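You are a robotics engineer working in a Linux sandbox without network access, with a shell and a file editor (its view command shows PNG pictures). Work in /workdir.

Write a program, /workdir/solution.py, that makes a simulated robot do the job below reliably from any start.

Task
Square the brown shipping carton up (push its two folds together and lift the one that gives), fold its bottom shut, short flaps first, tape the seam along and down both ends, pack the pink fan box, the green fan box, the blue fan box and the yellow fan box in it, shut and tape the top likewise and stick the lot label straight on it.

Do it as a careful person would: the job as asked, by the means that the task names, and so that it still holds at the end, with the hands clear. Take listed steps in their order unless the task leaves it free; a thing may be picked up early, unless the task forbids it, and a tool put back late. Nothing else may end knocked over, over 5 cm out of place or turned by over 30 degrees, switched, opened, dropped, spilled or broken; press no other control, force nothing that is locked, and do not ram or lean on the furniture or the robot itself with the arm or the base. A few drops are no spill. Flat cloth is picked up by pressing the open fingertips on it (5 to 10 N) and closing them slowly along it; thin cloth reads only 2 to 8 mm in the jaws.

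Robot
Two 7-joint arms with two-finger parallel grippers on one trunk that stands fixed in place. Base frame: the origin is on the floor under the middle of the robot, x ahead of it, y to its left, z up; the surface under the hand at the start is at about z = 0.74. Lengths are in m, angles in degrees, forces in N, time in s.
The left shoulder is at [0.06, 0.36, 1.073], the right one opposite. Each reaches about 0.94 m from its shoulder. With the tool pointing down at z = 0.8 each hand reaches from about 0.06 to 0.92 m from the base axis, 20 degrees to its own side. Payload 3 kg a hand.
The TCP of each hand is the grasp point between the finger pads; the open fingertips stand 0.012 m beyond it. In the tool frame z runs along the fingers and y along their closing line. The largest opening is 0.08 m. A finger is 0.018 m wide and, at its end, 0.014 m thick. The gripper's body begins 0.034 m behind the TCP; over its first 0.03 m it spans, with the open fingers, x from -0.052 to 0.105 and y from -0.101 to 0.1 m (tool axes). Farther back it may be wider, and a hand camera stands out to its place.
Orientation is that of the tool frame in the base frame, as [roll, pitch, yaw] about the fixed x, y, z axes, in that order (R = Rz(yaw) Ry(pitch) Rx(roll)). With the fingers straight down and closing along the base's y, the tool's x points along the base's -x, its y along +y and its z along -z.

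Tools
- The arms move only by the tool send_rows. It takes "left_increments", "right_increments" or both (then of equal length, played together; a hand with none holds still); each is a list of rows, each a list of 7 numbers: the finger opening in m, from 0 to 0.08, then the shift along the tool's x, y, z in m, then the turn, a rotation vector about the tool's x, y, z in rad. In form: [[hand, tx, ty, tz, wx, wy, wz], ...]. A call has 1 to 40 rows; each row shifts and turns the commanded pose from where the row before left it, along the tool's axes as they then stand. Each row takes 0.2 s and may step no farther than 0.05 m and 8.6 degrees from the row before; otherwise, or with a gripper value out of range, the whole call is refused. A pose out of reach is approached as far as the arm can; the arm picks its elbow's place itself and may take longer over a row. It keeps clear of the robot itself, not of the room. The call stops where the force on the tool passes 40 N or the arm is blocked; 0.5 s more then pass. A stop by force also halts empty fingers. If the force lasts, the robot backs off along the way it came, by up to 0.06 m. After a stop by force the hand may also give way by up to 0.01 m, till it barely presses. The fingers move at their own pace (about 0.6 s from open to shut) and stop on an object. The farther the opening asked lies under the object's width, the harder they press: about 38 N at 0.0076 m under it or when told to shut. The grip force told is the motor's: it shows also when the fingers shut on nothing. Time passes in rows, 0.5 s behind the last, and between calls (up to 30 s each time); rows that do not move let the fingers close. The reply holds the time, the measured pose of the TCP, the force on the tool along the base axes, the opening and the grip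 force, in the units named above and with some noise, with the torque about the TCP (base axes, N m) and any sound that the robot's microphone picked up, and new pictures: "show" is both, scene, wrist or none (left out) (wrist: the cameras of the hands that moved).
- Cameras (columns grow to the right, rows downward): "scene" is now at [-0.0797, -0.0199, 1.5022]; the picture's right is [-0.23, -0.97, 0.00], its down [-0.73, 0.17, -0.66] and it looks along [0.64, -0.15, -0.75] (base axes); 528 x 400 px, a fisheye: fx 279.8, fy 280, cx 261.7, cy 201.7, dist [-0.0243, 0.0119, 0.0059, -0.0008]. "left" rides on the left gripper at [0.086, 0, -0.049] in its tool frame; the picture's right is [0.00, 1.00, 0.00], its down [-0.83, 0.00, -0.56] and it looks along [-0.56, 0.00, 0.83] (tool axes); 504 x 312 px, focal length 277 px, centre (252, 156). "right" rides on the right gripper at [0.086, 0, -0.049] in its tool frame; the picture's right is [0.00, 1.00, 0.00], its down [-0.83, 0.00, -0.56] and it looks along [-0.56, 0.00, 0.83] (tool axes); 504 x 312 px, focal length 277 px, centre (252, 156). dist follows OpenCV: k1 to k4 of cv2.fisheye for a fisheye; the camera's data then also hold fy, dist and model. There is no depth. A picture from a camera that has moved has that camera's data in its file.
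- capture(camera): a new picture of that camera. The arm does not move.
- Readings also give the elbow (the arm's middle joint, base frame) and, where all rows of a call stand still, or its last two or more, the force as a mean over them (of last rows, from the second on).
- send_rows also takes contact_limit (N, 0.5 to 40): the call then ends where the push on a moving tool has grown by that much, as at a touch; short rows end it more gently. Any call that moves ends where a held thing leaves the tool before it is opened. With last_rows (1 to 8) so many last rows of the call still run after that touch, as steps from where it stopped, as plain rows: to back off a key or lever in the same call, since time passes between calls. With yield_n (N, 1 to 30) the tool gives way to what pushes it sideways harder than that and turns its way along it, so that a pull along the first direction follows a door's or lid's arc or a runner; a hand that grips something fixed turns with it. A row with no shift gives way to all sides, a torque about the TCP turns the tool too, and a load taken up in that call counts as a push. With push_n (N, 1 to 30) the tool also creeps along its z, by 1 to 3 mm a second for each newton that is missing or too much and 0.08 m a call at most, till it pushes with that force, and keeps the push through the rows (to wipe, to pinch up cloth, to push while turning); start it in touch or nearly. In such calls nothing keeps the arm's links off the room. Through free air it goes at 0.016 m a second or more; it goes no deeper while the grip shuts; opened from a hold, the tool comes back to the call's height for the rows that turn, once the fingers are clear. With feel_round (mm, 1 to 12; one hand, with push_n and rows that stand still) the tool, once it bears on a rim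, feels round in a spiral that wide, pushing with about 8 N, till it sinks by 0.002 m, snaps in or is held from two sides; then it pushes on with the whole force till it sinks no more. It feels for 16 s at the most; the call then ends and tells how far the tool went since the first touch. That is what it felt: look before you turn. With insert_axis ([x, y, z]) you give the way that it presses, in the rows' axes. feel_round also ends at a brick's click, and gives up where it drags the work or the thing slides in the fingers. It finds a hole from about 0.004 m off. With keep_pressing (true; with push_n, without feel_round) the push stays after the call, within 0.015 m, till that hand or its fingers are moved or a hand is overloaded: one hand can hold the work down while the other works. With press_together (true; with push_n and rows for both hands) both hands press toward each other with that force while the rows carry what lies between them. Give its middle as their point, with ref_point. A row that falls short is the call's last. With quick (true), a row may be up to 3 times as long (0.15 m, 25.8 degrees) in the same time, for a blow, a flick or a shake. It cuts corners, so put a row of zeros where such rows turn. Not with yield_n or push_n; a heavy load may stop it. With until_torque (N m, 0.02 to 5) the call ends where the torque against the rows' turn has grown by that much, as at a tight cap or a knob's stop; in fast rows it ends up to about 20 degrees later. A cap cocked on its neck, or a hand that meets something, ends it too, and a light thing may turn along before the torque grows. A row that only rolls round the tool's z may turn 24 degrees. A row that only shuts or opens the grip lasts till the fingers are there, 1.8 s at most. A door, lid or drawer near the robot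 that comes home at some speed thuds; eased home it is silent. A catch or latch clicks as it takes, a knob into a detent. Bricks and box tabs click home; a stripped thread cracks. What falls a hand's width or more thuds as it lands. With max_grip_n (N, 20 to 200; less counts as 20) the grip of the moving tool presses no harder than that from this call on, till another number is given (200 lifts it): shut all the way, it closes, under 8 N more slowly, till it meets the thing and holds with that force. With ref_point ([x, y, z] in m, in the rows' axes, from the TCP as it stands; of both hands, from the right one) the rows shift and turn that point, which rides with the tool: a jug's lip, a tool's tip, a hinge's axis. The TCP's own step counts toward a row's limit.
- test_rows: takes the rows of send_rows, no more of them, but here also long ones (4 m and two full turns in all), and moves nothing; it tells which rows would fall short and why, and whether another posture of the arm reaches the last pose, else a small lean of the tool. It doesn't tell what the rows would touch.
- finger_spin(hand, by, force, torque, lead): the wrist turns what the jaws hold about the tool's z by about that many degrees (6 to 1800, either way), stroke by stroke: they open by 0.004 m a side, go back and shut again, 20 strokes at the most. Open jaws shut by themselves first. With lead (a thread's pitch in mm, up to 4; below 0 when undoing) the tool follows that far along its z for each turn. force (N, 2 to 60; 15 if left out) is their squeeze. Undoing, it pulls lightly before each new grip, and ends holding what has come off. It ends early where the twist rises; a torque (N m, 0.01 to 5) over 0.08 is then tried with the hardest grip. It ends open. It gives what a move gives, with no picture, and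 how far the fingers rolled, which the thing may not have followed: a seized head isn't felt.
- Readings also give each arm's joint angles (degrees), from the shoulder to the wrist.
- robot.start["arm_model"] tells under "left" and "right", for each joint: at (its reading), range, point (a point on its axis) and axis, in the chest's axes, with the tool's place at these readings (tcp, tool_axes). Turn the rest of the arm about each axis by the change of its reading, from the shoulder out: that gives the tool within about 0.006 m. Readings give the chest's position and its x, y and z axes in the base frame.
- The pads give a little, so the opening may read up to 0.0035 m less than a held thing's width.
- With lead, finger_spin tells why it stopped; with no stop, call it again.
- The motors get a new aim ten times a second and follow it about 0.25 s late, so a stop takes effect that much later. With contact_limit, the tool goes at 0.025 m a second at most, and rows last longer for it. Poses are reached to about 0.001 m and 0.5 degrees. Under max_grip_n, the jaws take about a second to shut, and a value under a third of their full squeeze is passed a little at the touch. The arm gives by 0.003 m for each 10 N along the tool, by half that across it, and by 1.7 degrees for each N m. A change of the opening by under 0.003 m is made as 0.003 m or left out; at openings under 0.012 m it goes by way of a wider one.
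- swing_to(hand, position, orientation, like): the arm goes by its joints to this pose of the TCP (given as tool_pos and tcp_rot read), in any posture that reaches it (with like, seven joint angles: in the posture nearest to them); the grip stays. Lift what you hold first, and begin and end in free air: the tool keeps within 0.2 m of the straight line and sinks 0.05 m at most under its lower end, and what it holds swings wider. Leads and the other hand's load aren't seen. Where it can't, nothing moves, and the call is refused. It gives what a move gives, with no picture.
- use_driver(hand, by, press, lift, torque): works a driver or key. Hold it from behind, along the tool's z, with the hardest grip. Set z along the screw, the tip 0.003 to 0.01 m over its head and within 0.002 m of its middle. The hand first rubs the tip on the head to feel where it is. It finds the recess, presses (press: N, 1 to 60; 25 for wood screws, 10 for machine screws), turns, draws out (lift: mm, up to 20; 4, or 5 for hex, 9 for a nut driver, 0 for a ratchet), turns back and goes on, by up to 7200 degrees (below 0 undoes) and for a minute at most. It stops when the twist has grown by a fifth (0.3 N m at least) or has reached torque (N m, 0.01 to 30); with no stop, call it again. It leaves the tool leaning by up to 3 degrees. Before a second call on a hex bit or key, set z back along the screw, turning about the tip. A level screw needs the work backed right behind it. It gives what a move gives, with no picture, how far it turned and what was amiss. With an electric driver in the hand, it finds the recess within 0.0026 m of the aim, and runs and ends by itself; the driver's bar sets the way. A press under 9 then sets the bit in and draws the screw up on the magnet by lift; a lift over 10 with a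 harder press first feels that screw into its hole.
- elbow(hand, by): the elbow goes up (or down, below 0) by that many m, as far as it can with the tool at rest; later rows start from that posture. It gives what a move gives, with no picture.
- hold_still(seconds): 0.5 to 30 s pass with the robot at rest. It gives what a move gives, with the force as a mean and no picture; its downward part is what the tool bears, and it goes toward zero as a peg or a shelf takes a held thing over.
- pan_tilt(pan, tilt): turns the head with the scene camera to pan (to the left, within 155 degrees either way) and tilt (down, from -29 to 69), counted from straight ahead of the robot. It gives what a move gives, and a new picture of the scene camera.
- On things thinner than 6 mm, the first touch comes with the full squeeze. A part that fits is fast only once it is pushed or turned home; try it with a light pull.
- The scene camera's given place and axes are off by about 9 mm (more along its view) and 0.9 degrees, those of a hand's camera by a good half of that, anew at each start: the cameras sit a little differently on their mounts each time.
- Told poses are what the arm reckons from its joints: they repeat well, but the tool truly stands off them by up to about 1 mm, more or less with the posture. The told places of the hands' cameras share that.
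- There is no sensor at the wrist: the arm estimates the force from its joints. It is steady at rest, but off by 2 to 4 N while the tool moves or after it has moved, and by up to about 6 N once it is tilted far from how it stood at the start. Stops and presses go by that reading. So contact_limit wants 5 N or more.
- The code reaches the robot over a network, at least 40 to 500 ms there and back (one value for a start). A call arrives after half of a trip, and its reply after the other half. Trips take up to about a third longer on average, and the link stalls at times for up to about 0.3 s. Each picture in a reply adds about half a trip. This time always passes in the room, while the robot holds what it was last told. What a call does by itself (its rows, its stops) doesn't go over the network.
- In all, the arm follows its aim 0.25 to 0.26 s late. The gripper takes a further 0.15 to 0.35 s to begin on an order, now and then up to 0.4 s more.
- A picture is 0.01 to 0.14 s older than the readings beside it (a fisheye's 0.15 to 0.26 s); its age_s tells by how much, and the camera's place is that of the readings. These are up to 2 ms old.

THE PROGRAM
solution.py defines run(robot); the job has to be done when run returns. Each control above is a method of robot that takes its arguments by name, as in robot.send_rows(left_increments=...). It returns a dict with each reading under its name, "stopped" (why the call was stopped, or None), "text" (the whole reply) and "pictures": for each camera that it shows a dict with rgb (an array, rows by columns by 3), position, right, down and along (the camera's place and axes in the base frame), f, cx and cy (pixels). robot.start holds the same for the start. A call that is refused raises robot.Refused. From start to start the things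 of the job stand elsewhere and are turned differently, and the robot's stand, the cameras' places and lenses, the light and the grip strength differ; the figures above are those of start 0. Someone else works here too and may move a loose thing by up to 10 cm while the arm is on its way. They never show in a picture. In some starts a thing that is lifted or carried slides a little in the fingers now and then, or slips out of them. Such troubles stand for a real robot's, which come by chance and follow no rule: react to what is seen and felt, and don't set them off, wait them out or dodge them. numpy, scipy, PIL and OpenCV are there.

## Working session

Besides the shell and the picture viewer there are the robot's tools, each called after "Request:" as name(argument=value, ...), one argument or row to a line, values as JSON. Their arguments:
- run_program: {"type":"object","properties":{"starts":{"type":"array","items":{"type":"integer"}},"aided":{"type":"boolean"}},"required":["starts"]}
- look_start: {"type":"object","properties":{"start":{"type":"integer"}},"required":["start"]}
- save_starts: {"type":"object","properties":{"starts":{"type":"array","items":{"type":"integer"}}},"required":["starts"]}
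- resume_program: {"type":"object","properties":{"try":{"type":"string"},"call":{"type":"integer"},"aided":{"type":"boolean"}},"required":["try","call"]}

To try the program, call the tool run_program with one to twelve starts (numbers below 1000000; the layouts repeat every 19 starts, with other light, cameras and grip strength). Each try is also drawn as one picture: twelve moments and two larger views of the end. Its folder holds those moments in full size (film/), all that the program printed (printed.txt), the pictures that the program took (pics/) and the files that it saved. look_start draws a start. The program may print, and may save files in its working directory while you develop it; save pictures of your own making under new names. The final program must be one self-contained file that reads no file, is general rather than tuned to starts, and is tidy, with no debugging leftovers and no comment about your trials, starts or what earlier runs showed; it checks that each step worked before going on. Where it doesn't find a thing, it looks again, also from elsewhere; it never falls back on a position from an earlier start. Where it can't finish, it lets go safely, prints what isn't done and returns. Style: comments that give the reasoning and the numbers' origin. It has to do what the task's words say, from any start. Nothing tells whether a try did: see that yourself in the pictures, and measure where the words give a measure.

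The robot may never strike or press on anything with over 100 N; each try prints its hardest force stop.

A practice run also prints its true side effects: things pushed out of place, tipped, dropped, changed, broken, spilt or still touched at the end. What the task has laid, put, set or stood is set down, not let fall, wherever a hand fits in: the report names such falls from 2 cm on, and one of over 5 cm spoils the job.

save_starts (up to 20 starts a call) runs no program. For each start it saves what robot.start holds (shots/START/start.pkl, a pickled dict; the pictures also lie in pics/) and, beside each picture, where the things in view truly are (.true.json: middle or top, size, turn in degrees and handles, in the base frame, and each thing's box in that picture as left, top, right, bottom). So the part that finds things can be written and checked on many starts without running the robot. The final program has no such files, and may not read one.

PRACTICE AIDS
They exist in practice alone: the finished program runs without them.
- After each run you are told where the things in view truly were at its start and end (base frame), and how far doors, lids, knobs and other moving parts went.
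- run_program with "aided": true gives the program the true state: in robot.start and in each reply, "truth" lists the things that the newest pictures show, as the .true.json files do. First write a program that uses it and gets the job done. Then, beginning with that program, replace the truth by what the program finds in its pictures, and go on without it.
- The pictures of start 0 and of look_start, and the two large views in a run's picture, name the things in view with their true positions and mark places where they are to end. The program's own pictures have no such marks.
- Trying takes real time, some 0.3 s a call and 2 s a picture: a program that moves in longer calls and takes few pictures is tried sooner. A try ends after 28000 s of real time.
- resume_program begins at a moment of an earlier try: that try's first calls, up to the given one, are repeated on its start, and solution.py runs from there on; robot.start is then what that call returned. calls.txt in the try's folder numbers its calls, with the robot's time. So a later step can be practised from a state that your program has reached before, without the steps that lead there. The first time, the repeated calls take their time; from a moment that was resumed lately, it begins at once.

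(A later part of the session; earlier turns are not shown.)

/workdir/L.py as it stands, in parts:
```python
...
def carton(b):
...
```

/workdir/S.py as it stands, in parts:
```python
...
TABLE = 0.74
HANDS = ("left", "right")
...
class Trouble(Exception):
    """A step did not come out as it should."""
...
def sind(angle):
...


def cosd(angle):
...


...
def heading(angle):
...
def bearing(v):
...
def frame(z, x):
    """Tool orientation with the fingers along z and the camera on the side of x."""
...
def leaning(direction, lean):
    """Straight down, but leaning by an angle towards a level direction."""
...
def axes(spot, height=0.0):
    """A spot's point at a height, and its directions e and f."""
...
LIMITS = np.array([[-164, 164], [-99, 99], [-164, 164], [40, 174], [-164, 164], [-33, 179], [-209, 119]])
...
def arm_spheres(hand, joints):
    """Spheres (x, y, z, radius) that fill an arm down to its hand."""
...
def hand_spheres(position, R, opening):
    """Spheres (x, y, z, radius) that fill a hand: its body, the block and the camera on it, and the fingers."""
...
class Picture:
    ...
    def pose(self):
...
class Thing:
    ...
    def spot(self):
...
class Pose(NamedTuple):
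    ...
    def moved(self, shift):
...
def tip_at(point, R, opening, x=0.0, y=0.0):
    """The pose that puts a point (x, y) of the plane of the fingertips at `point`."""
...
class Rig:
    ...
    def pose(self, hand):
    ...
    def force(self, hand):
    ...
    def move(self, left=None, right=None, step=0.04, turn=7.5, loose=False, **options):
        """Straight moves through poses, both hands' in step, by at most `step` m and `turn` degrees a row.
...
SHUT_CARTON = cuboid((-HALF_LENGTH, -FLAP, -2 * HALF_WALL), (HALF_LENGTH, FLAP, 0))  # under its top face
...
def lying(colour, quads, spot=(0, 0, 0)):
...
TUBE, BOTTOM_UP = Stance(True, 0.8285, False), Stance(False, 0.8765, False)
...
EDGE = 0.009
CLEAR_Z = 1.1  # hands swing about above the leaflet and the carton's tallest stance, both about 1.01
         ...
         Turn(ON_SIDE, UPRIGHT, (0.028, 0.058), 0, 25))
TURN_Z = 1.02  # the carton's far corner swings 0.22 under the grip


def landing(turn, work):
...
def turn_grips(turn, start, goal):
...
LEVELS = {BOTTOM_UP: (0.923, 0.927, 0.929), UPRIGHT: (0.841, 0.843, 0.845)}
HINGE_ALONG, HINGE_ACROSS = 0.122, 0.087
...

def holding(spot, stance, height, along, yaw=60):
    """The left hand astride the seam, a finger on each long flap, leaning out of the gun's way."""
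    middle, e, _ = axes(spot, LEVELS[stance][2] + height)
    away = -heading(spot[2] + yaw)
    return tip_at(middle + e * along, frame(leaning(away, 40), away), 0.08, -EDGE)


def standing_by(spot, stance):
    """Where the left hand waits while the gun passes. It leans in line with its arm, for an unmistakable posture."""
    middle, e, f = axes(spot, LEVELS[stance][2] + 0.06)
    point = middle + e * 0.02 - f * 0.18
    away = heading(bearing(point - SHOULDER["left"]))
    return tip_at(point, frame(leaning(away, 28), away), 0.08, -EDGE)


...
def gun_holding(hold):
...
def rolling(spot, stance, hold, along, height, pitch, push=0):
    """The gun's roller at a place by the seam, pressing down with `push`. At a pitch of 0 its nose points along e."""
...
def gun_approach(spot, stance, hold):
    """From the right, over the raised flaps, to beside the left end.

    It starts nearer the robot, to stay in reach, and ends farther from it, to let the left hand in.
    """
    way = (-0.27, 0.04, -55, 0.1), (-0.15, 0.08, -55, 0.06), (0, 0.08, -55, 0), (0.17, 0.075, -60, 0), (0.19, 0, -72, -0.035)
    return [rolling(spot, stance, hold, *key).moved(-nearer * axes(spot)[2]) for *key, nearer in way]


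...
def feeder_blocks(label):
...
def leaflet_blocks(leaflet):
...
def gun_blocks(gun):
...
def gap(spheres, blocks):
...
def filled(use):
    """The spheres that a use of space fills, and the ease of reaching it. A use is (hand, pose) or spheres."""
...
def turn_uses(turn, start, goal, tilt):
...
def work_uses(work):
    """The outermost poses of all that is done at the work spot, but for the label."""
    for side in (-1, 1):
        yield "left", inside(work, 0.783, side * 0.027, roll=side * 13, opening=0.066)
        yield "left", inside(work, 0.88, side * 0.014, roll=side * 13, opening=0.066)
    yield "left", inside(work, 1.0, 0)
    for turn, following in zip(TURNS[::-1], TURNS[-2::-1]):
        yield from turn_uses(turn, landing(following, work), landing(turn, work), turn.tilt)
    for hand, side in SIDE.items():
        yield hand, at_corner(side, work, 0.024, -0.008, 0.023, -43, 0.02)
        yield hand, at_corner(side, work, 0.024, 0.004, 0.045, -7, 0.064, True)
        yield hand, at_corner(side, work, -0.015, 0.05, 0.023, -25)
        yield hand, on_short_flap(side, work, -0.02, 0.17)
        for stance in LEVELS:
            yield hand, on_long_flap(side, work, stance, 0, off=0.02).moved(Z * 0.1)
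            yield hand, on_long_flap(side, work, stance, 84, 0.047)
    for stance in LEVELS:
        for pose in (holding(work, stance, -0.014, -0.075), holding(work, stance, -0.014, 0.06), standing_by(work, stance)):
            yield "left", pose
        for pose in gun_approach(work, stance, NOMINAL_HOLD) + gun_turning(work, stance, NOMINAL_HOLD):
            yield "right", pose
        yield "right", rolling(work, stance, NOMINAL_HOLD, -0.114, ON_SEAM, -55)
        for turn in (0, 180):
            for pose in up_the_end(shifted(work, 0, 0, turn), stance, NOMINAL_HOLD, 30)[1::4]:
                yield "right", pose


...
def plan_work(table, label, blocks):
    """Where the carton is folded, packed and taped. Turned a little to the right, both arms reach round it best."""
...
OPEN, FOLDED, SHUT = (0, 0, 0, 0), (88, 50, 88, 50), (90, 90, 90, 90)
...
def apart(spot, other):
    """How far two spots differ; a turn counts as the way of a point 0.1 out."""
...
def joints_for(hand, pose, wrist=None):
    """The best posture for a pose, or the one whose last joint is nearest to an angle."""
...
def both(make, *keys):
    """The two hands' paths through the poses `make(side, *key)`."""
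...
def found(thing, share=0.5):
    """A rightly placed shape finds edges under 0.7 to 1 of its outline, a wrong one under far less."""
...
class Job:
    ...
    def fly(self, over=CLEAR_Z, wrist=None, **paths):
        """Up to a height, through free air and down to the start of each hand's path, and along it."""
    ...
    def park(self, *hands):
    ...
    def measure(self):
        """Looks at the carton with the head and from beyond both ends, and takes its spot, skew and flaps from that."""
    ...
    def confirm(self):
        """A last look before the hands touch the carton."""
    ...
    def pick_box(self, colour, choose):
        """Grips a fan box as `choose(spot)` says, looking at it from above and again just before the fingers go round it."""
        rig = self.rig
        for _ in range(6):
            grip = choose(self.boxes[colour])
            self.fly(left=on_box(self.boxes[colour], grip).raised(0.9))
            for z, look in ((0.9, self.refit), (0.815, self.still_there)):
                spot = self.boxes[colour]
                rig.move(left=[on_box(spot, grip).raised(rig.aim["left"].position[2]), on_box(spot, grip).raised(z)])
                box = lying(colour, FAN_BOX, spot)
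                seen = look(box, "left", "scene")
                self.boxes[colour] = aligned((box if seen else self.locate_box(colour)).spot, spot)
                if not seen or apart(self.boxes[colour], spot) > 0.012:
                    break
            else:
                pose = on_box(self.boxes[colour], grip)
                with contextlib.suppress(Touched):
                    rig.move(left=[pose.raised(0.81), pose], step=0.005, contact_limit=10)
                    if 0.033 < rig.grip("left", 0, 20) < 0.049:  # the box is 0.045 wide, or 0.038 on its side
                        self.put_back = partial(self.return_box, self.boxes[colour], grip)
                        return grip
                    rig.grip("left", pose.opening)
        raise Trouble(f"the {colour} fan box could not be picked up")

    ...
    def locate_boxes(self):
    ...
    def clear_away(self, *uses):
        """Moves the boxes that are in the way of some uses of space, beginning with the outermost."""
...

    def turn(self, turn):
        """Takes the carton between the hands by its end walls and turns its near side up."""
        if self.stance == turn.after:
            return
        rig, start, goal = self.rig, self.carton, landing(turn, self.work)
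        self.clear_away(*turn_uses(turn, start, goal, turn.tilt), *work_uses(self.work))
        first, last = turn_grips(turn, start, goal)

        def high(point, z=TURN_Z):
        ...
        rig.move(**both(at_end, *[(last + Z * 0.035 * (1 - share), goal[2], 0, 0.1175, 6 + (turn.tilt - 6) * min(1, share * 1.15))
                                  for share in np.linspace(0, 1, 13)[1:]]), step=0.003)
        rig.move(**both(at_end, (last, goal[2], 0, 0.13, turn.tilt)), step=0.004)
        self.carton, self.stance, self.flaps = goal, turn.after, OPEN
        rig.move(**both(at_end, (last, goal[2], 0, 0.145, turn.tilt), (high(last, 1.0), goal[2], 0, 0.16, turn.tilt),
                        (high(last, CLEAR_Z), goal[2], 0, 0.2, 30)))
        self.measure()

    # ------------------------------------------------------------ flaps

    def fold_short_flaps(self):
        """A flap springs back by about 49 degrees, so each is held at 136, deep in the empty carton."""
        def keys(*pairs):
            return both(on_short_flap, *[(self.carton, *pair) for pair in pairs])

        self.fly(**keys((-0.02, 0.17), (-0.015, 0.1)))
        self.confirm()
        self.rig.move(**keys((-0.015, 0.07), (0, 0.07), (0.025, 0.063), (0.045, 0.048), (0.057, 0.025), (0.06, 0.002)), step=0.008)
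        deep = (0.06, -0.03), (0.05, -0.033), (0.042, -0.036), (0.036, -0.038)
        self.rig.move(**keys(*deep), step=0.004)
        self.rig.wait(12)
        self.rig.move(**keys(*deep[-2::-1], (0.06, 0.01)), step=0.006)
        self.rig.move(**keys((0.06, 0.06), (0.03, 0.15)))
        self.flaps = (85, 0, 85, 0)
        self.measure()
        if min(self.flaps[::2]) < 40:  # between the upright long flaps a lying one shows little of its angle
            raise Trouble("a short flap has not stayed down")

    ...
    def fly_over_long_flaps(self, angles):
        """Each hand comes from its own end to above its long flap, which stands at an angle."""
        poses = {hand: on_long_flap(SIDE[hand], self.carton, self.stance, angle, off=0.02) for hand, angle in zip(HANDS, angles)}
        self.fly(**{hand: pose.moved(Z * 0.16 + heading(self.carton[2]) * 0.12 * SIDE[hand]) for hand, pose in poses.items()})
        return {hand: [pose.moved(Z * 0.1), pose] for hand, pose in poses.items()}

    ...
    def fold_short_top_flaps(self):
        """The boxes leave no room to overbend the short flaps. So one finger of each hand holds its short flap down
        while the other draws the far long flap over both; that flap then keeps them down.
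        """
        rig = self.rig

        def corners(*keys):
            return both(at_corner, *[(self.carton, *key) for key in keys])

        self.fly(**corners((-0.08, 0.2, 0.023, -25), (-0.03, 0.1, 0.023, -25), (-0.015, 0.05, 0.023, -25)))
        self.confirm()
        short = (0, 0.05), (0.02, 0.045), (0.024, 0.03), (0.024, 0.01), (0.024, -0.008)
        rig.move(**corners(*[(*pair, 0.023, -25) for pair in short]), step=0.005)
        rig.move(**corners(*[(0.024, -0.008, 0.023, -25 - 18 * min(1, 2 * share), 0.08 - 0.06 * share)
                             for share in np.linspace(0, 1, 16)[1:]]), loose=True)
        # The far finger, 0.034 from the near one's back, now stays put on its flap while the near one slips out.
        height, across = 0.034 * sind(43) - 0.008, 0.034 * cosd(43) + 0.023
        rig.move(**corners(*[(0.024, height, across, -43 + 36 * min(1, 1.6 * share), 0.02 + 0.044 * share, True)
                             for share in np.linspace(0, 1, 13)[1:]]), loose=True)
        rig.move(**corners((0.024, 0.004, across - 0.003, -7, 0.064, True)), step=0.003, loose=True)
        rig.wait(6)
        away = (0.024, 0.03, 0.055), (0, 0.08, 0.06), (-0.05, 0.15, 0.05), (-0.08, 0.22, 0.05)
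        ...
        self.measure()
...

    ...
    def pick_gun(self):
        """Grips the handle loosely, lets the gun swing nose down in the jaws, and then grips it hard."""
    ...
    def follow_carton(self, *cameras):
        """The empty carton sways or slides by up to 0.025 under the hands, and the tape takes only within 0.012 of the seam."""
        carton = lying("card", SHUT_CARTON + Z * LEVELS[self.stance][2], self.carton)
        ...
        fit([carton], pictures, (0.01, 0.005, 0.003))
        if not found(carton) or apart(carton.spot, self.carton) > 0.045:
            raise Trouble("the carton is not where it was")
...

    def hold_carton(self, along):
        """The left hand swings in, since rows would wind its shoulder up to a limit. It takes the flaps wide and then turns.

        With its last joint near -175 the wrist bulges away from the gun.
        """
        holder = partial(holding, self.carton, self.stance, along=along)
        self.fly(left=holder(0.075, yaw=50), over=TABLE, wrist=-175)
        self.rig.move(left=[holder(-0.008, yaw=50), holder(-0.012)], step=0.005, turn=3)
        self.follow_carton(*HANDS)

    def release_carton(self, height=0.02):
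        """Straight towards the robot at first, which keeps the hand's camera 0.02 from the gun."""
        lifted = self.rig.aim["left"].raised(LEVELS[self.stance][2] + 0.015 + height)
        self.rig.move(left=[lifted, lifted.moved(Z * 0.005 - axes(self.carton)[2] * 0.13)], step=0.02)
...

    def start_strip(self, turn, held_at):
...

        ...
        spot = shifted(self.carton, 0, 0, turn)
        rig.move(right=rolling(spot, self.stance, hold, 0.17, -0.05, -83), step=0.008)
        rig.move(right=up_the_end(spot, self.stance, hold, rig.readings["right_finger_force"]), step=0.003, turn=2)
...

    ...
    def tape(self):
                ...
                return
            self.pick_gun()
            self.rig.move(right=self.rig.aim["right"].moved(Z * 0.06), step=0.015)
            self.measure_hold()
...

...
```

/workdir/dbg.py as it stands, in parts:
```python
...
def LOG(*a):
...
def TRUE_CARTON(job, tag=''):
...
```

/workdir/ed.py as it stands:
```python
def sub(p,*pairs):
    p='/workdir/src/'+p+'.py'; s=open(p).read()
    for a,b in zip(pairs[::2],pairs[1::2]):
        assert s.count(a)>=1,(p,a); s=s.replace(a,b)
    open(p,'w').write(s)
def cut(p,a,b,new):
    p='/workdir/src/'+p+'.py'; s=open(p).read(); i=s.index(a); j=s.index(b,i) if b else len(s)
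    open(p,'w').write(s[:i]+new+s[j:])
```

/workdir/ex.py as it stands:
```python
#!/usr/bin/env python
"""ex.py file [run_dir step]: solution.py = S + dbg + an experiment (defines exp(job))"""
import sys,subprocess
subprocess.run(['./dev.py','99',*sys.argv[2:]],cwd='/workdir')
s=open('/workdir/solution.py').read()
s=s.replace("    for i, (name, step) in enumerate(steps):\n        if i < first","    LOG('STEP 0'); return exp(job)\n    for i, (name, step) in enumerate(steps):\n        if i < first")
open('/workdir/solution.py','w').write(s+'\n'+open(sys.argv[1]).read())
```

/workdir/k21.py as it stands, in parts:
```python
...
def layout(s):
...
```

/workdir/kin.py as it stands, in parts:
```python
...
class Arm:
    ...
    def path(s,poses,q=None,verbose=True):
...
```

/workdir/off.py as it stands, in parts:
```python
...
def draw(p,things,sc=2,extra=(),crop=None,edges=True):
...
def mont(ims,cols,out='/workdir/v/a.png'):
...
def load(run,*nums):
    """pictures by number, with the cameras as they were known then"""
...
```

```bash
cd /workdir; cat > k64.py <<'EOF'
from k35 import *
hold=np.array((85,-0.13,0.002))
WS=[np.array(w) for w in ((0.5,-0.2,70),(0.565,-0.2,70),(0.535,-0.16,75),(0.468,-0.2,80),(0.594,-0.16,80),(0.498,-0.18,85),(0.6,-0.16,90),(0.434,-0.2,90))]
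def gp(A,B): return (np.linalg.norm(A[:,None,:3]-B[None,:,:3],axis=2)-A[:,3:4]-B[None,:,3]).min()
def gunpts(pr):
    P=[(x,-0.017,0,0.016) for x in np.arange(-0.14,-0.02,0.015)]+[(x,y,0.029,0.004) for x in np.arange(-0.02,0.155,0.012) for y in np.arange(-0.06,0.03,0.012)]
    P+=[(0.036+0.032*cosd(a),0.0105+0.032*sind(a),0,0.026) for a in range(0,360,30)]+[(0.1415,-0.0505,z,0.012) for z in (-0.015,0,0.015)]
    P=np.array(P); h=gun_holding(hold)
    return np.column_stack([(P[:,:3]-h.position)@h.R@pr.R.T+pr.position,P[:,3]])
def left(p,wrist=-175):
    q=joints_for('left',p,wrist); return np.concatenate([hand_spheres(*p),arm_spheres('left',q)]),q
if __name__=='__main__':
  for key,nearer in (((0.19,0,-72),-0.035),((0.19,0,-72),-0.07),((0.2,0,-78),-0.08),((0.19,0.0,-72),-0.1)):
    for yaw,h in ((50,0.075),(38,0.075),(38,0.05),(30,0.075)):
        r=[]
        for w in WS:
            for st in LEVELS:
                pr=rolling(w,st,hold,*key).moved(-nearer*axes(w)[2]); S,q=left(holding(w,st,h,-0.075,yaw)); R,e=filled(('right',pr))
                r.append((gp(S,gunpts(pr)),gp(S,R),e*8,np.minimum(q-LIMITS[:,0],LIMITS[:,1]-q).min(),gap(gunpts(pr),leaflet_blocks(np.array([0.8,-0.3,0])))))
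        r=np.array(r); print(key,nearer,yaw,h,'min',r.min(0).round(3),'med',np.median(r,0).round(3))
EOF
python k64.py; python - <<'EOF'
import sys; sys.path.insert(0,'/workdir')
from k35 import *
for s in range(19):
    tb,c,g,l,lf,B=layout(s); w=plan_work(tb,l,feeder_blocks(l)+leaflet_blocks(lf)+gun_blocks(g)); print(s,w.round(2),'table',tb.round(2),'leaflet',lf.round(2),'label',l.round(2),'gun',g.round(2))
EOF
```

```text
(0.19, 0, -72) -0.035 50 0.075 min [ 0.078  0.043 37.601 31.233  0.123] med [ 0.078  0.052 55.517 35.     0.209]
(0.19, 0, -72) -0.035 38 0.075 min [ 0.035  0.018 37.601 30.619  0.123] med [ 0.035  0.018 55.517 35.     0.209]
(0.19, 0, -72) -0.035 38 0.05 min [ 0.038  0.03  37.601 28.207  0.123] med [ 0.038  0.03  55.517 35.     0.209]
(0.19, 0, -72) -0.035 30 0.075 min [ 0.006 -0.002 37.601 23.     0.123] med [ 0.006 -0.002 55.517 35.     0.209]
(0.19, 0, -72) -0.07 50 0.075 min [ 0.112  0.066 25.84  31.233  0.09 ] med [ 0.112  0.077 54.718 35.     0.181]
(0.19, 0, -72) -0.07 38 0.075 min [ 0.068  0.04  25.84  30.619  0.09 ] med [ 0.068  0.044 54.718 35.     0.181]
(0.19, 0, -72) -0.07 38 0.05 min [ 0.07   0.054 25.84  28.207  0.09 ] med [ 0.07   0.054 54.718 35.     0.181]
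(0.19, 0, -72) -0.07 30 0.075 min [ 0.039  0.022 25.84  23.     0.09 ] med [ 0.039  0.022 54.718 35.     0.181]
(0.2, 0, -78) -0.08 50 0.075 min [ 0.132  0.044 -1.    31.233  0.083] med [ 0.132  0.088 43.05  35.     0.174]
(0.2, 0, -78) -0.08 38 0.075 min [ 0.088  0.043 -1.    30.619  0.083] med [ 0.088  0.052 43.05  35.     0.174]
(0.2, 0, -78) -0.08 38 0.05 min [ 0.09   0.049 -1.    28.207  0.083] med [ 0.09   0.067 43.05  35.     0.174]
(0.2, 0, -78) -0.08 30 0.075 min [ 0.06   0.015 -1.    23.     0.083] med [ 0.06   0.037 43.05  35.     0.174]
(0.19, 0.0, -72) -0.1 50 0.075 min [ 0.134  0.057 11.962 31.233  0.065] med [ 0.134  0.099 49.893 35.     0.156]
(0.19, 0.0, -72) -0.1 38 0.075 min [ 0.097  0.062 11.962 30.619  0.065] med [ 0.097  0.069 49.893 35.     0.156]
(0.19, 0.0, -72) -0.1 38 0.05 min [ 0.099  0.074 11.962 28.207  0.065] med [ 0.099  0.077 49.893 35.     0.156]
(0.19, 0.0, -72) -0.1 30 0.075 min [ 0.068  0.04  11.962 23.     0.065] med [ 0.068  0.047 49.893 35.     0.156]
0 [ 0.52 -0.2  70.  ] table [ 0.42  0.28 -0.5 ] leaflet [ 0.88 -0.38  1.62] label [ 0.76 -0.16 15.  ] gun [ 0.73 -0.72  7.57]
1 [ 0.47 -0.18 80.  ] table [ 0.33  0.4  -0.5 ] leaflet [ 0.81 -0.26  1.  ] label [ 0.68 -0.05 14.  ] gun [ 0.54 -0.58  6.07]
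2 [ 0.6  -0.16 90.  ] table [0.49 0.36 0.  ] leaflet [ 0.93 -0.39 -1.09] label [ 0.78  0.   25.  ] gun [ 0.72 -0.67 17.91]
3 [ 0.47 -0.2  80.  ] table [0.32 0.45 0.  ] leaflet [ 0.8  -0.3   2.75] label [0.68 0.08 6.  ] gun [ 0.58 -0.54 29.6 ]
4 [ 0.48 -0.18 80.  ] table [ 0.36  0.5  -0.5 ] leaflet [ 0.82 -0.19 -1.02] label [0.7  0.13 0.  ] gun [ 0.57 -0.49  9.46]
5 [ 0.58 -0.18 80.  ] table [ 0.49  0.44 -1.5 ] leaflet [ 1.02 -0.31 -3.12] label [ 0.81  0.1  11.  ] gun [ 0.73 -0.59 11.3 ]
6 [ 0.57 -0.18 80.  ] table [0.46 0.44 0.5 ] leaflet [ 0.94 -0.22 -2.17] label [  0.8    0.08 -25.  ] gun [ 0.74 -0.56 20.46]
7 [ 0.5 -0.2 70. ] table [ 0.37  0.31 -0.5 ] leaflet [ 0.83 -0.49 -1.43] label [ 0.74 -0.1  26.  ] gun [ 0.61 -0.67  6.77]
8 [ 0.52 -0.2  70.  ] table [0.41 0.28 0.5 ] leaflet [ 0.89 -0.39 -5.62] label [ 0.79 -0.1  16.  ] gun [ 0.68 -0.67 -2.74]
9 [ 0.5 -0.2 75. ] table [ 0.39  0.45 -0.5 ] leaflet [ 0.84 -0.23 -1.65] label [0.74 0.08 0.  ] gun [ 0.59 -0.52  8.32]
10 [ 0.52 -0.2  70.  ] table [ 0.41  0.3  -0.5 ] leaflet [ 0.87 -0.39  3.49] label [  0.77  -0.07 -17.  ] gun [ 0.59 -0.68  8.05]
11 [ 0.51 -0.2  80.  ] table [0.38 0.43 0.5 ] leaflet [ 0.86 -0.3  -1.14] label [ 0.73  0.06 14.  ] gun [ 0.62 -0.51 24.43]
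12 [ 0.48 -0.2  75.  ] table [0.37 0.32 0.  ] leaflet [ 0.83 -0.34  0.46] label [  0.71  -0.04 -28.  ] gun [  0.64  -0.67 -17.46]
13 [ 0.5  -0.18 85.  ] table [0.37 0.44 0.  ] leaflet [ 0.81 -0.34 -8.23] label [ 0.68  0.09 11.  ] gun [ 0.58 -0.55  9.31]
14 [ 0.54 -0.2  85.  ] table [0.42 0.45 1.5 ] leaflet [ 0.9  -0.23  1.14] label [0.74 0.08 0.  ] gun [ 0.66 -0.54 11.01]
15 [ 0.56 -0.2  70.  ] table [ 0.46  0.35 -1.  ] leaflet [ 0.93 -0.35  4.04] label [ 0.83 -0.04 -4.  ] gun [ 0.7  -0.6  24.38]
16 [ 0.43 -0.2  90.  ] table [0.31 0.4  1.  ] leaflet [ 0.76 -0.29 -6.9 ] label [ 0.62  0.03 12.  ] gun [ 0.51 -0.54 10.46]
17 [ 0.54 -0.16 75.  ] table [0.42 0.38 0.5 ] leaflet [ 0.88 -0.36  2.43] label [  0.76  -0.01 -26.  ] gun [ 0.67 -0.62  5.1 ]
18 [ 0.59 -0.16 80.  ] table [0.48 0.42 0.  ] leaflet [ 0.93 -0.39 -2.92] label [ 0.81  0.06 18.  ] gun [ 0.72 -0.59 18.03]
```

```bash
cd /workdir; cat > e103.py <<'EOF'
from ed import *
cut('e_poses', 'def holding(', 'def standing_by(', '''def holding(spot, stance, along, angle, off=0.0):
    """The left hand astride the seam, leaning out of the gun's way, a finger on each long flap as these stand at an angle.

    Fingers that had to slide on the flaps would jam them like an arch or drag the carton along. So the hand turns and
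    shuts to keep each finger on one point of its flap, 0.074 from the hinge and 0.023 before or behind the hand's middle.
    """
    across = HINGE_ACROSS - 0.074 * sind(angle)
    middle, e, _ = axes(spot, LEVELS[stance][2] + 0.074 * cosd(angle) + off)
    away = -heading(spot[2] + bearing((across, 0.023)))
    return tip_at(middle + e * along, frame(leaning(away, 40), away), min(0.08, 2 * math.hypot(across, 0.023)), -EDGE)


''')
sub('e_poses', '(0.19, 0, -72, -0.035)', '(0.19, 0.01, -72, -0.07)')
sub('f_plan', '''holding(work, stance, -0.014, -0.075), holding(work, stance, -0.014, 0.06), standing_by(work, stance)):''',
 '''holding(work, stance, -0.075, 90), holding(work, stance, 0.06, 90), standing_by(work, stance)):''')
cut('g_job', '    def hold_carton(', '    def release_carton(', '''    def hold_carton(self, along):
        """The left hand swings in, since rows would wind its shoulder up to a limit, and presses the flaps with about 19 N.

        With its last joint near -175 the wrist bulges away from the gun.
        """
        holder = partial(holding, self.carton, self.stance, along)
        self.fly(left=holder(47, 0.025), over=TABLE, wrist=-175)
        self.rig.move(left=[*map(holder, (47, 54, 62, 70, 80, 90)), holder(90, -0.012)], step=0.004, turn=2)
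        if self.rig.pose("left").position[2] > holder(90, 0.004).position[2]:
            raise Trouble("the long flaps do not lie flat")
        self.follow_carton(*HANDS)

''')
sub('g_job', '''        rig.move(right=rolling(spot, self.stance, hold, 0.17, -0.05, -83), step=0.008)''',
 '''        rig.move(right=[rolling(spot, self.stance, hold, *key) for key in ((0.18, 0, -78), (0.17, -0.05, -83))], step=0.008)''')
cut('g_job', '    def turn(self, turn):', '    # ------------------------------------------------------------ flaps', '''    def at_ends(self, point, roll, tilt, *keys):
        """Both hands' paths at the carton's end walls, through pairs of a height and a distance from the middle."""
        return both(at_end, *[(np.append(point[:2], z), self.carton[2], roll, half, tilt) for z, half in keys])

    def clasp(self, point, roll, tilt):
        """Takes the carton between the hands. Each is sent 0.006 into its end wall, which the arms' give makes about 13 N."""
        rig, hands = self.rig, partial(self.at_ends, point, roll, tilt)
        self.fly(**hands((CLEAR_Z, 0.19), (TURN_Z, 0.15), (point[2], 0.14)))
        self.confirm()
        rig.move(**hands((point[2], 0.131)), step=0.005)
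        free = rig.force("left") - rig.force("right")
        rig.move(**hands((point[2], CLASPED)), step=0.003)
        if (rig.force("left") - rig.force("right") - free) @ heading(self.carton[2]) / 2 < 6:
            raise Trouble("the hands did not feel the carton between them")

    def unclasp(self, point, tilt):
        self.rig.move(**self.at_ends(point, 0, tilt, (point[2], 0.13)), step=0.004)
        self.rig.move(**self.at_ends(point, 0, tilt, (point[2], 0.145), (1.0, 0.16)))
        self.rig.move(**self.at_ends(point, 0, 30, (CLEAR_Z, 0.2)))
        self.measure()

    def turn(self, turn):
        """Turns the carton's near side up, and sets it down at the work spot."""
        if self.stance == turn.after:
            return
        rig, start, goal = self.rig, self.carton, landing(turn, self.work)
        self.clear_away(*turn_uses(turn, start, goal, turn.tilt), *work_uses(self.work))
        first, last = turn_grips(turn, start, goal)
        self.clasp(first, -90, 6)
        rig.move(**both(at_end, (first + Z * 0.02, start[2], -90, CLASPED)), step=0.01)
        turning = [(np.append((first + (last - first) * share)[:2], TURN_Z), start[2] + (goal[2] - start[2]) * share,
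                    90 * share - 90, CLASPED) for share in np.linspace(0, 1, 19)]
        try:
            rig.move(**both(at_end, *turning, (last + Z * 0.035, goal[2], 0, CLASPED)), step=0.02)
        except Trouble:  # it is set down as it stood before the hands let go
            rig.move(**both(at_end, turning[0], (first, start[2], -90, CLASPED)), step=0.01)
            raise
        rig.move(**both(at_end, *[(last + Z * 0.035 * (1 - share), goal[2], 0, CLASPED, 6 + (turn.tilt - 6) * min(1, share * 1.15))
                                  for share in np.linspace(0, 1, 13)[1:]]), step=0.003)
        self.carton, self.stance, self.flaps = goal, turn.after, OPEN
        self.unclasp(last, turn.tilt)

    def fetch(self):
        """The arms have room to work on the carton only near the work spot, so one that has strayed is carried back."""
        if apart(self.carton, self.work) < 0.025:
            return
        start, work, height = self.carton, self.work, self.stance.height + 0.025
        self.clasp(axes(start, height)[0], 0, 25)
        way = (start, 0.006), (work, 0.006), (work, 0)
        self.rig.move(**both(at_end, *[(axes(spot, height + lift)[0], spot[2], 0, CLASPED, 25) for spot, lift in way]), step=0.005, turn=2)
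        self.carton = work
        self.unclasp(axes(work, height)[0], 25)

''')
sub('e_poses', '''TURN_Z = 1.02  # the carton's far corner swings 0.22 under the grip''', '''TURN_Z = 1.02  # the carton's far corner swings 0.22 under the grip
CLASPED = 0.1175  # the fingertips' distance from the middle of a carton that they carry''')
sub('g_job', '''        self.fly(**keys((-0.02, 0.17), (-0.015, 0.1)))''', '''        self.fetch()
        self.fly(**keys((-0.02, 0.17), (-0.015, 0.1)))''')
sub('g_job', '''        """Each hand comes from its own end to above its long flap, which stands at an angle."""
''', '''        """Each hand comes from its own end to above its long flap, which stands at an angle."""
        self.fetch()
''')
sub('g_job', '''        self.fly(**corners((-0.08, 0.2, 0.023, -25)''', '''        self.fetch()
        self.fly(**corners((-0.08, 0.2, 0.023, -25)''')
sub('g_job', '''            self.pick_gun()
            self.rig.move(right=self.rig.aim["right"].moved(Z * 0.06), step=0.015)''', '''            self.fetch()
            self.pick_gun()
            self.rig.move(right=self.rig.aim["right"].moved(Z * 0.06), step=0.015)''')
sub('g_job', '''        for _ in range(6):
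            self.locate_boxes()
            try:''', '''        for _ in range(6):
            self.fetch()
            self.locate_boxes()
            try:''')
EOF
python e103.py; cat > x70.py <<'EOF'
def exp(job):
    rig = job.rig
    job.park('right')
    for along in (-0.075, 0.06, -0.075):
        LOG('VARIANT', along)
        job.fly(left=standing_by(job.carton, job.stance))
        job.hold_carton(along); TRUE_CARTON(job, 'held')
        holder = partial(holding, job.carton, job.stance, along)
        rig.move(left=[*map(holder, (90, 80, 70, 62, 54, 47)), holder(47, 0.03)], step=0.005); TRUE_CARTON(job, 'lifted')
        job.measure(); job.park('right')
    work = job.work
    job.work = work + [0.04, -0.03, -12]; job.fetch(); LOG('VARIANT fetched', job.carton, job.work)
    job.work = work; job.fetch(); LOG('VARIANT fetched', job.carton, job.work)
EOF
./ex.py x70.py 101_start35 5
```

```text
call ['291', '622.4', 's', 'send_rows'] 622.4
```

Request:
resume_program(
  try="101_start35",
  call=291,
  aided=true,
)

```text
start 35: the program crashed; ended at 640 s after 9 calls; force stops 0; side effects: pk carton back bottom is still touched; pk carton front bottom is still touched; picture: runs/103_start35/film.png
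truly, at the start (base frame, m): pink fan box middle [0.431, 0.01, 0.759], turned -11.0 degrees; brown shipping carton inside top [0.451, -0.217, 0.828], turned -4.0 degrees; green fan box middle [0.467, 0.1, 0.759], turned 6.0 degrees; blue fan box middle [0.566, 0.188, 0.759], turned -166.0 degrees; yellow fan box middle [0.808, 0.133, 0.759], turned -78.0 degrees; lot label middle [0.616, 0.032, 0.815], turned -78.0 degrees; brown shipping carton left wall middle [0.419, -0.17, 0.749], turned to 2.0 degrees (shut 90.0, open 0.0); brown shipping carton front bottom flap middle [0.448, -0.266, 0.742], turned to 0.0 degrees (shut 90.0, open 0.0); brown shipping carton left bottom flap middle [0.413, -0.26, 0.749], turned to 0.0 degrees (shut 90.0, open 0.0); brown shipping carton back wall middle [0.624, -0.184, 0.752], turned to 178.0 degrees (shut 90.0, open 0.0); brown shipping carton back bottom flap middle [0.617, -0.278, 0.752], turned to 0.0 degrees (shut 90.0, open 0.0); brown shipping carton front top flap middle [0.461, -0.079, 0.742], turned to 0.0 degrees (shut 90.0, open 0.0); brown shipping carton left top flap middle [0.426, -0.08, 0.749], turned to 0.0 degrees (shut 90.0, open 0.0); brown shipping carton back top flap middle [0.63, -0.091, 0.752], turned to 0.0 degrees (shut 90.0, open 0.0); label feeder middle [0.642, 0.037, 0.777], turned -78.0 degrees; leaflet middle [0.839, -0.327, 0.873], turned -98.0 degrees
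truly, at the end (base frame, m): brown shipping carton middle [0.343, -0.198, 0.876], turned -89.0 degrees; yellow fan box middle [0.808, 0.133, 0.759], turned -78.0 degrees; lot label middle [0.616, 0.032, 0.815], turned -78.0 degrees; brown shipping carton right bottom flap middle [0.432, -0.279, 0.922], turned to 91.6 degrees (shut 90.0, open 0.0); brown shipping carton right wall middle [0.431, -0.322, 0.876], turned to 87.9 degrees (shut 90.0, open 0.0); brown shipping carton back bottom flap middle [0.473, -0.203, 0.927], turned to 90.3 degrees (shut 90.0, open 0.0); brown shipping carton front bottom flap middle [0.386, -0.197, 0.927], turned to 90.3 degrees (shut 90.0, open 0.0); brown shipping carton back wall middle [0.516, -0.202, 0.876], turned to 92.1 degrees (shut 90.0, open 0.0); brown shipping carton right top flap middle [0.431, -0.322, 0.786], turned to -0.0 degrees (shut 90.0, open 0.0); brown shipping carton front top flap middle [0.344, -0.198, 0.783], turned to 1.8 degrees (shut 90.0, open 0.0); red tape gun middle [0.5, -0.541, 0.769], turned 9.0 degrees; label feeder middle [0.642, 0.037, 0.777], turned -78.0 degrees; leaflet middle [0.839, -0.327, 0.873], turned -98.0 degrees
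truly, parts that move: brown shipping carton left wall turns from 90 (shut) to 0 (open) degrees: 2 at the start, 2 to 89.6 on the way, 87.9 at the end; brown shipping carton front bottom flap turns from 90 (shut) to 0 (open) degrees: 0 at the start, 0 to 90.3 on the way, 90.3 at the end; brown shipping carton left bottom flap turns from 90 (shut) to 0 (open) degrees: 0 at the start, 0 to 91.5 on the way, 91.5 at the end; brown shipping carton back wall turns from 90 (shut) to 0 (open) degrees: 178 at the start, 90.4 to 178 on the way, 92.1 at the end; brown shipping carton back bottom flap turns from 90 (shut) to 0 (open) degrees: 0 at the start, 0 to 90.3 on the way, 90.3 at the end; brown shipping carton front top flap turns from 90 (shut) to 0 (open) degrees: 0 at the start, 0 to 1.8 on the way, 1.8 at the end; brown shipping carton left top flap turns from 90 (shut) to 0 (open) degrees: 0 at the start, 0 to 0.3 on the way, 0.3 at the end; brown shipping carton back top flap turns from 90 (shut) to 0 (open) degrees: 0 at the start, 0 to 0.8 on the way, 0.3 at the end
Traceback (most recent call last):
  File "solution.py", line 2228, in run
    LOG('STEP 0'); return exp(job)
                          ~~~^^^^^
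  File "solution.py", line 2275, in exp
    job.hold_carton(along); TRUE_CARTON(job, 'held')
    ~~~~~~~~~~~~~~~^^^^^^^
  File "solution.py", line 1930, in hold_carton
    self.follow_carton(*HANDS)
    ~~~~~~~~~~~~~~~~~~^^^^^^^^
  File "solution.py", line 1917, in follow_carton
    raise Trouble("the carton is not where it was")
<run_path>.Trouble: the carton is not where it was
```

```bash
cd /workdir; grep "VARIANT\|CARTON\|hold_carton\|clasp\|fetch\|SHORT\|FIT" runs/103_start35/log.txt | sed 's/send_ //; s/run>//; s/ J\[[^]]*\]//g' | cut -c1-150
```

```text
VARIANT -0.075
  632.5 swing hold_carton>fly:1396 L [ 0.43  -0.274  1.02 ] F[-1  2 -1] o0.080   
  633.3 hold_carton>fly:1398 L [ 0.43  -0.274  1.02 ] F[ 1  2 -1] o0.080   
  639.9 exp>hold_carton:1927 L [ 0.431 -0.274  0.943] F[ 1  3 22] o0.054   
FIT card ['p000_l', 'p001_r'] [ 0.429  -0.1996 90.6042] m0.47 n42 | true [0.343, -0.198, 0.876] -89.0 90 bbf=90.3 btf=0.3 bw=92.1 fbf=90.3 ftf=1.8 lbf
```

```bash
cd /workdir; grep -h -A1 "hold_carton:" runs/101*/log.txt | grep FIT | cut -c1-120; echo; grep -h "FIT card \['p..._r'\]" runs/101*/log.txt | cut -c1-120; cat > k63.py <<'EOF'
from off import *
P=load('103_start35',0,1); t=lying("card", SHUT_CARTON + Z * LEVELS[BOTTOM_UP][2], (0.429,-0.1996,90.6)); mont([draw(p,[t],1) for p in P],2)
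EOF
python k63.py
```

```text
FIT card ['p045_l', 'p046_r'] [ 0.5695 -0.1345 85.4206] m0.94 n59 | true [0.483, -0.129, 0.876] -94.0 90 bbf=90.3 btf=0.
FIT card ['p050_l', 'p051_r'] [ 0.5768 -0.1415 85.3299] m0.69 n51 | true [0.492, -0.13, 0.876] -95.0 90 bbf=90.3 btf=0.0
FIT card ['p050_l', 'p051_r'] [ 0.5033 -0.1941 69.7754] m0.69 n42 | true [0.423, -0.165, 0.875] -110.0 90 bbf=90.3 btf=0
FIT card ['p055_l', 'p056_r'] [ 0.5084 -0.2044 70.1264] m0.60 n62 | true [0.432, -0.169, 0.876] -110.0 90 bbf=90.3 btf=0
FIT card ['p124_l', 'p125_r'] [ 0.5145 -0.2006 67.8649] m0.64 n43 | true [0.596, -0.235, 0.792] -112.0 90 bbf=90.0 btf=9
FIT card ['p129_l', 'p130_r'] [ 0.5118 -0.2049 68.3619] m0.94 n74 | true [0.596, -0.235, 0.792] -112.0 90 bbf=90.0 btf=9
FIT card ['p040_l', 'p041_r'] [ 0.4915 -0.1776 84.1153] m0.83 n75 | true [0.405, -0.168, 0.876] -95.0 90 bbf=90.3 btf=0.
FIT card ['p045_l', 'p046_r'] [ 0.4978 -0.1822 84.9665] m0.71 n75 | true [0.412, -0.169, 0.876] -95.0 90 bbf=90.4 btf=0.
FIT card ['p120_l', 'p121_r'] [ 0.5015 -0.1844 83.5639] m0.86 n81 | true [0.587, -0.194, 0.792] -96.0 90 bbf=90.2 btf=90
FIT card ['p125_l', 'p126_r'] [ 0.5015 -0.1843 84.3487] m0.97 n97 | true [0.587, -0.194, 0.792] -96.0 90 bbf=90.2 btf=90
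FIT card ['p080_l', 'p081_r'] [ 0.4478 -0.2137 97.5905] m0.60 n47 | true [0.359, -0.226, 0.883] -81.0 90 bbf=90.3 btf=0.

FIT card ['p047_r'] [ 0.577  -0.1328 85.3207] m0.66 n46 | true [0.491, -0.13, 0.876] -95.0 90 bbf=90.3 btf=0.0 bw=90.2 f
FIT card ['p052_r'] [ 0.5074 -0.1965 70.216 ] m0.74 n81 | true [0.428, -0.167, 0.876] -110.0 90 bbf=90.3 btf=0.0 bw=91.0
FIT card ['p126_r'] [ 0.5108 -0.2077 68.8637] m0.84 n73 | true [0.596, -0.235, 0.792] -112.0 90 bbf=90.0 btf=90.3 bw=91.
FIT card ['p042_r'] [ 0.4973 -0.1739 85.257 ] m0.78 n93 | true [0.411, -0.169, 0.876] -95.0 90 bbf=90.3 btf=0.0 bw=90.7 
FIT card ['p122_r'] [ 0.5002 -0.1881 84.2529] m0.82 n75 | true [0.587, -0.194, 0.792] -96.0 90 bbf=90.2 btf=90.3 bw=90.7
FIT card ['p082_r'] [ 0.3474 -0.2251 85.1732] m0.68 n26 | true [0.265, -0.233, 0.867] -95.0 82 bbf=53.1 btf=0.0 bw=92.2 
```

View /workdir/v/a.png

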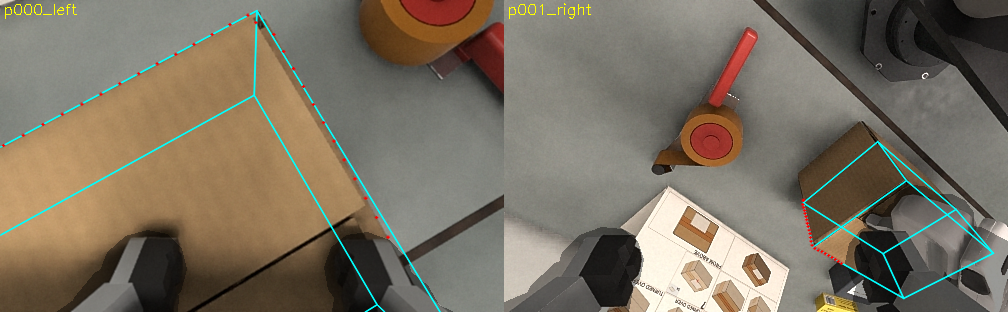

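```bash
cd /workdir; cat > e104.py <<'EOF'
from ed import *
sub('g_job', '''        if not found(carton) or apart(carton.spot, self.carton) > 0.045:''', '''        if not found(carton, 0.35) or apart(carton.spot, self.carton) > 0.045:  # the gun hides much of it''')
sub('g_job', '''"""The empty carton sways or slides by up to 0.025 under the hands, and the tape takes only within 0.012 of the seam."""''',
'''"""The empty carton sways or slides under the hands, and the tape takes only within 0.012 of the seam."""''')
EOF
python e104.py; ./ex.py x70.py 101_start35 5
```

```text
call ['291', '622.4', 's', 'send_rows'] 622.4
```

Request:
resume_program(
  try="101_start35",
  call=291,
  aided=true,
)

```text
start 35: the program ran to its end; ended at 792 s after 91 calls; force stops 0; side effects: none; picture: runs/104_start35/film.png
truly, at the start (base frame, m): pink fan box middle [0.431, 0.01, 0.759], turned -11.0 degrees; brown shipping carton inside top [0.451, -0.217, 0.828], turned -4.0 degrees; green fan box middle [0.467, 0.1, 0.759], turned 6.0 degrees; blue fan box middle [0.566, 0.188, 0.759], turned -166.0 degrees; yellow fan box middle [0.808, 0.133, 0.759], turned -78.0 degrees; lot label middle [0.616, 0.032, 0.815], turned -78.0 degrees; brown shipping carton left wall middle [0.419, -0.17, 0.749], turned to 2.0 degrees (shut 90.0, open 0.0); brown shipping carton front bottom flap middle [0.448, -0.266, 0.742], turned to 0.0 degrees (shut 90.0, open 0.0); brown shipping carton left bottom flap middle [0.413, -0.26, 0.749], turned to 0.0 degrees (shut 90.0, open 0.0); brown shipping carton back wall middle [0.624, -0.184, 0.752], turned to 178.0 degrees (shut 90.0, open 0.0); brown shipping carton back bottom flap middle [0.617, -0.278,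 0.752], turned to 0.0 degrees (shut 90.0, open 0.0); brown shipping carton front top flap middle [0.461, -0.079, 0.742], turned to 0.0 degrees (shut 90.0, open 0.0); brown shipping carton left top flap middle [0.426, -0.08, 0.749], turned to 0.0 degrees (shut 90.0, open 0.0); brown shipping carton back top flap middle [0.63, -0.091, 0.752], turned to 0.0 degrees (shut 90.0, open 0.0); label feeder middle [0.642, 0.037, 0.777], turned -78.0 degrees; leaflet middle [0.839, -0.327, 0.873], turned -98.0 degrees
truly, at the end (base frame, m): brown shipping carton middle [0.376, -0.2, 0.876], turned -88.0 degrees; pink fan box middle [0.598, 0.319, 0.759], turned 0.0 degrees; brown shipping carton inside top [0.463, -0.196, 0.921], turned -88.0 degrees; green fan box middle [0.422, 0.259, 0.759], turned 0.0 degrees; blue fan box middle [0.566, 0.188, 0.759], turned -166.0 degrees; yellow fan box middle [0.808, 0.133, 0.759], turned -78.0 degrees; lot label middle [0.616, 0.032, 0.815], turned -78.0 degrees; brown shipping carton left bottom flap middle [0.458, -0.121, 0.922], turned to 91.4 degrees (shut 90.0, open 0.0); brown shipping carton right bottom flap middle [0.468, -0.278, 0.922], turned to 91.5 degrees (shut 90.0, open 0.0); brown shipping carton front bottom flap middle [0.41, -0.198, 0.953], turned to 52.5 degrees (shut 90.0, open 0.0); brown shipping carton left wall middle [0.458, -0.078, 0.876], turned to 87.7 degrees (shut 90.0, open 0.0); brown shipping carton right wall middle [0.468, -0.321, 0.876], turned to 87.7 degrees (shut 90.0, open 0.0); brown shipping carton back bottom flap middle [0.515, -0.201, 0.953], turned to 52.7 degrees (shut 90.0, open 0.0); brown shipping carton back wall middle [0.55, -0.199, 0.876], turned to 92.3 degrees (shut 90.0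, open 0.0); brown shipping carton left top flap middle [0.458, -0.078, 0.787], turned to 0.2 degrees (shut 90.0, open 0.0); brown shipping carton right top flap middle [0.468, -0.321, 0.787], turned to 0.0 degrees (shut 90.0, open 0.0)
truly, parts that move: brown shipping carton left wall turns from 90 (shut) to 0 (open) degrees: 2 at the start, 2 to 89.6 on the way, 87.7 at the end; brown shipping carton front bottom flap turns from 90 (shut) to 0 (open) degrees: 0 at the start, 0 to 90.3 on the way, 52.5 at the end; brown shipping carton left bottom flap turns from 90 (shut) to 0 (open) degrees: 0 at the start, 0 to 91.5 on the way, 91.4 at the end; brown shipping carton back wall turns from 90 (shut) to 0 (open) degrees: 178 at the start, 90.4 to 178 on the way, 92.3 at the end; brown shipping carton back bottom flap turns from 90 (shut) to 0 (open) degrees: 0 at the start, 0 to 90.3 on the way, 52.7 at the end; brown shipping carton front top flap turns from 90 (shut) to 0 (open) degrees: 0 at the start, 0 to 2 on the way, 0.7 at the end; brown shipping carton left top flap turns from 90 (shut) to 0 (open) degrees: 0 at the start, 0 to 0.3 on the way, 0.2 at the end; brown shipping carton back top flap turns from 90 (shut) to 0 (open) degrees: 0 at the start, 0 to 1.1 on the way, 0.3 at the end
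```

```bash
cd /workdir; grep "VARIANT\|CARTON\|>hold_carton\|clasp\|fetch\|SHORT\|FIT" runs/104_start35/log.txt | sed 's/send_ //; s/run>//; s/ J\[[^]]*\]//g' | grep -v "fly:\|glide" | cut -c1-150
```

```text
VARIANT -0.075
  639.9 exp>hold_carton:1927 L [ 0.431 -0.274  0.943] F[ 0  4 22] o0.054   
FIT card ['p000_l', 'p001_r'] [ 0.4288 -0.1997 90.4203] m0.48 n43 | true [0.342, -0.198, 0.876] -90.0 90 bbf=90.3 btf=0.2 bw=92.0 fbf=90.3 ftf=2.0 lbf
     CARTON held along 0.0023 across 0.0000 z 0.876 yaw -0.4 tilt 90 bbf=90.3 fbf=90.3 ftf=2.0
     CARTON lifted along 0.0033 across 0.0010 z 0.876 yaw -0.4 tilt 90 bbf=51.1 fbf=50.9 ftf=1.6
FIT card ['p002_s', 'p003_l', 'p004_r'] [ 0.4299 -0.1996 90.6183  4.3927 95.1447 52.0957 95.4797 52.8402] m0.84 n652 | true [0.343, -0.197, 0.876] -90
VARIANT 0.06
  674.7 exp>hold_carton:1927 L [ 0.429 -0.14   0.943] F[ 0  5 26] o0.054   
FIT card ['p005_l', 'p006_r'] [ 0.4291 -0.2082 90.5279] m0.41 n43 | true [0.343, -0.198, 0.876] -89.0 90 bbf=90.3 btf=1.1 bw=92.3 fbf=90.3 ftf=1.3 lbf
     CARTON held along 0.0110 across 0.0008 z 0.876 yaw 0.5 tilt 90 bbf=90.3 fbf=90.3 ftf=1.3
     CARTON lifted along 0.0060 across -0.0002 z 0.876 yaw 0.5 tilt 90 bbf=52.4 fbf=52.3 ftf=1.2
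FIT card ['p007_s', 'p008_l', 'p009_r'] [ 0.4293 -0.2052 90.7574  4.3725 95.5647 53.4482 94.5717 54.2891] m0.83 n622 | true [0.342, -0.203, 0.876] -89
VARIANT -0.075
  707.6 exp>hold_carton:1927 L [ 0.431 -0.28   0.943] F[ 0  5 22] o0.054   
FIT card ['p010_l', 'p011_r'] [ 0.4279 -0.2055 90.4844] m0.46 n42 | true [0.342, -0.203, 0.876] -90.0 90 bbf=90.3 btf=0.3 bw=92.2 fbf=90.3 ftf=1.9 lbf
     CARTON held along 0.0032 across 0.0009 z 0.876 yaw -0.5 tilt 90 bbf=90.3 fbf=90.3 ftf=1.9
     CARTON lifted along 0.0032 across 0.0009 z 0.876 yaw -0.5 tilt 90 bbf=53.0 fbf=52.9 ftf=1.9
FIT card ['p012_s', 'p013_l', 'p014_r'] [ 0.4283 -0.2054 90.5051  4.4241 95.4587 53.9934 95.5598 54.8289] m0.84 n626 | true [0.342, -0.203, 0.876] -90
FIT card ['p015_s'] [ 0.428  -0.2048 90.565   4.1159 90.     54.0273 90.08   54.8794] m0.94 n185 | true [0.342, -0.203, 0.876] -90.0 90 bbf=53.0 btf=0
  739.0 fetch>clasp:1702 L [ 0.426 -0.061  0.908] F[1 3 0] o0.020 R [ 0.429 -0.351  0.907] F[0 0 0] o0.020   
  740.6 fetch>clasp:1704 L [ 0.428 -0.068  0.908] F[ 1 15 -1] o0.020 R [ 0.43  -0.344  0.908] F[  0 -15  -2] o0.020   
  745.1 exp>fetch:1742 L [ 0.498 -0.095  0.908] F[ 4 14  1] o0.020 R [ 0.44  -0.365  0.908] F[ -4 -12   1] o0.020   
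  746.6 fetch>unclasp:1709 L [ 0.497 -0.089  0.908] F[ 2  1 -1] o0.020 R [ 0.438 -0.372  0.907] F[1 0 0] o0.020   
  748.0 fetch>unclasp:1710 L [ 0.503 -0.059  1.007] F[ 2  1 -1] o0.020 R [ 0.431 -0.401  1.006] F[-1  0 -1] o0.020   
  749.3 fetch>unclasp:1711 L [ 0.51  -0.02   1.108] F[ 0  1 -2] o0.020 R [ 0.422 -0.44   1.107] F[-1  0 -1] o0.020   
FIT card ['p016_s', 'p017_l', 'p018_r'] [ 0.4385 -0.2242 80.5356  3.7453 93.1771 53.9062 89.7436 54.9609] m0.82 n636 | true [0.353, -0.206, 0.876] -10
VARIANT fetched [ 0.4385 -0.2242 80.5356] [ 0.468 -0.23  78.   ]
FIT card ['p019_s'] [ 0.4383 -0.2243 81.4044  3.5501 90.     53.9752 89.7927 54.9794] m0.97 n228 | true [0.353, -0.206, 0.876] -100.0 90 bbf=52.8 btf=
  773.0 fetch>clasp:1702 L [ 0.461 -0.08   0.908] F[ 1  2 -1] o0.020 R [ 0.415 -0.366  0.907] F[-1 -1  0] o0.020   
  774.7 fetch>clasp:1704 L [ 0.461 -0.087  0.908] F[ 3 14  0] o0.020 R [ 0.416 -0.359  0.908] F[ -2 -14   0] o0.020   
  777.9 exp>fetch:1742 L [ 0.428 -0.062  0.908] F[ 0 14  0] o0.020 R [ 0.429 -0.338  0.907] F[  0 -13   1] o0.020   
  779.4 fetch>unclasp:1709 L [ 0.427 -0.055  0.908] F[ 1  0 -1] o0.020 R [ 0.428 -0.343  0.907] F[0 1 0] o0.020   
  780.9 fetch>unclasp:1710 L [ 0.426 -0.025  1.006] F[ 1  2 -1] o0.020 R [ 0.428 -0.374  1.005] F[1 0 0] o0.020   
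  782.1 fetch>unclasp:1711 L [0.426 0.015 1.108] F[ 1  2 -1] o0.020 R [ 0.429 -0.415  1.106] F[ 0  0 -2] o0.020   
FIT card ['p020_s', 'p021_l', 'p022_r'] [ 0.4628 -0.1994 92.475   4.3938 99.2925 53.5626 94.8209 54.7358] m0.78 n593 | true [0.376, -0.2, 0.876] -88.0
VARIANT fetched [ 0.4628 -0.1994 92.475 ] [ 0.428 -0.2   90.   ]
```

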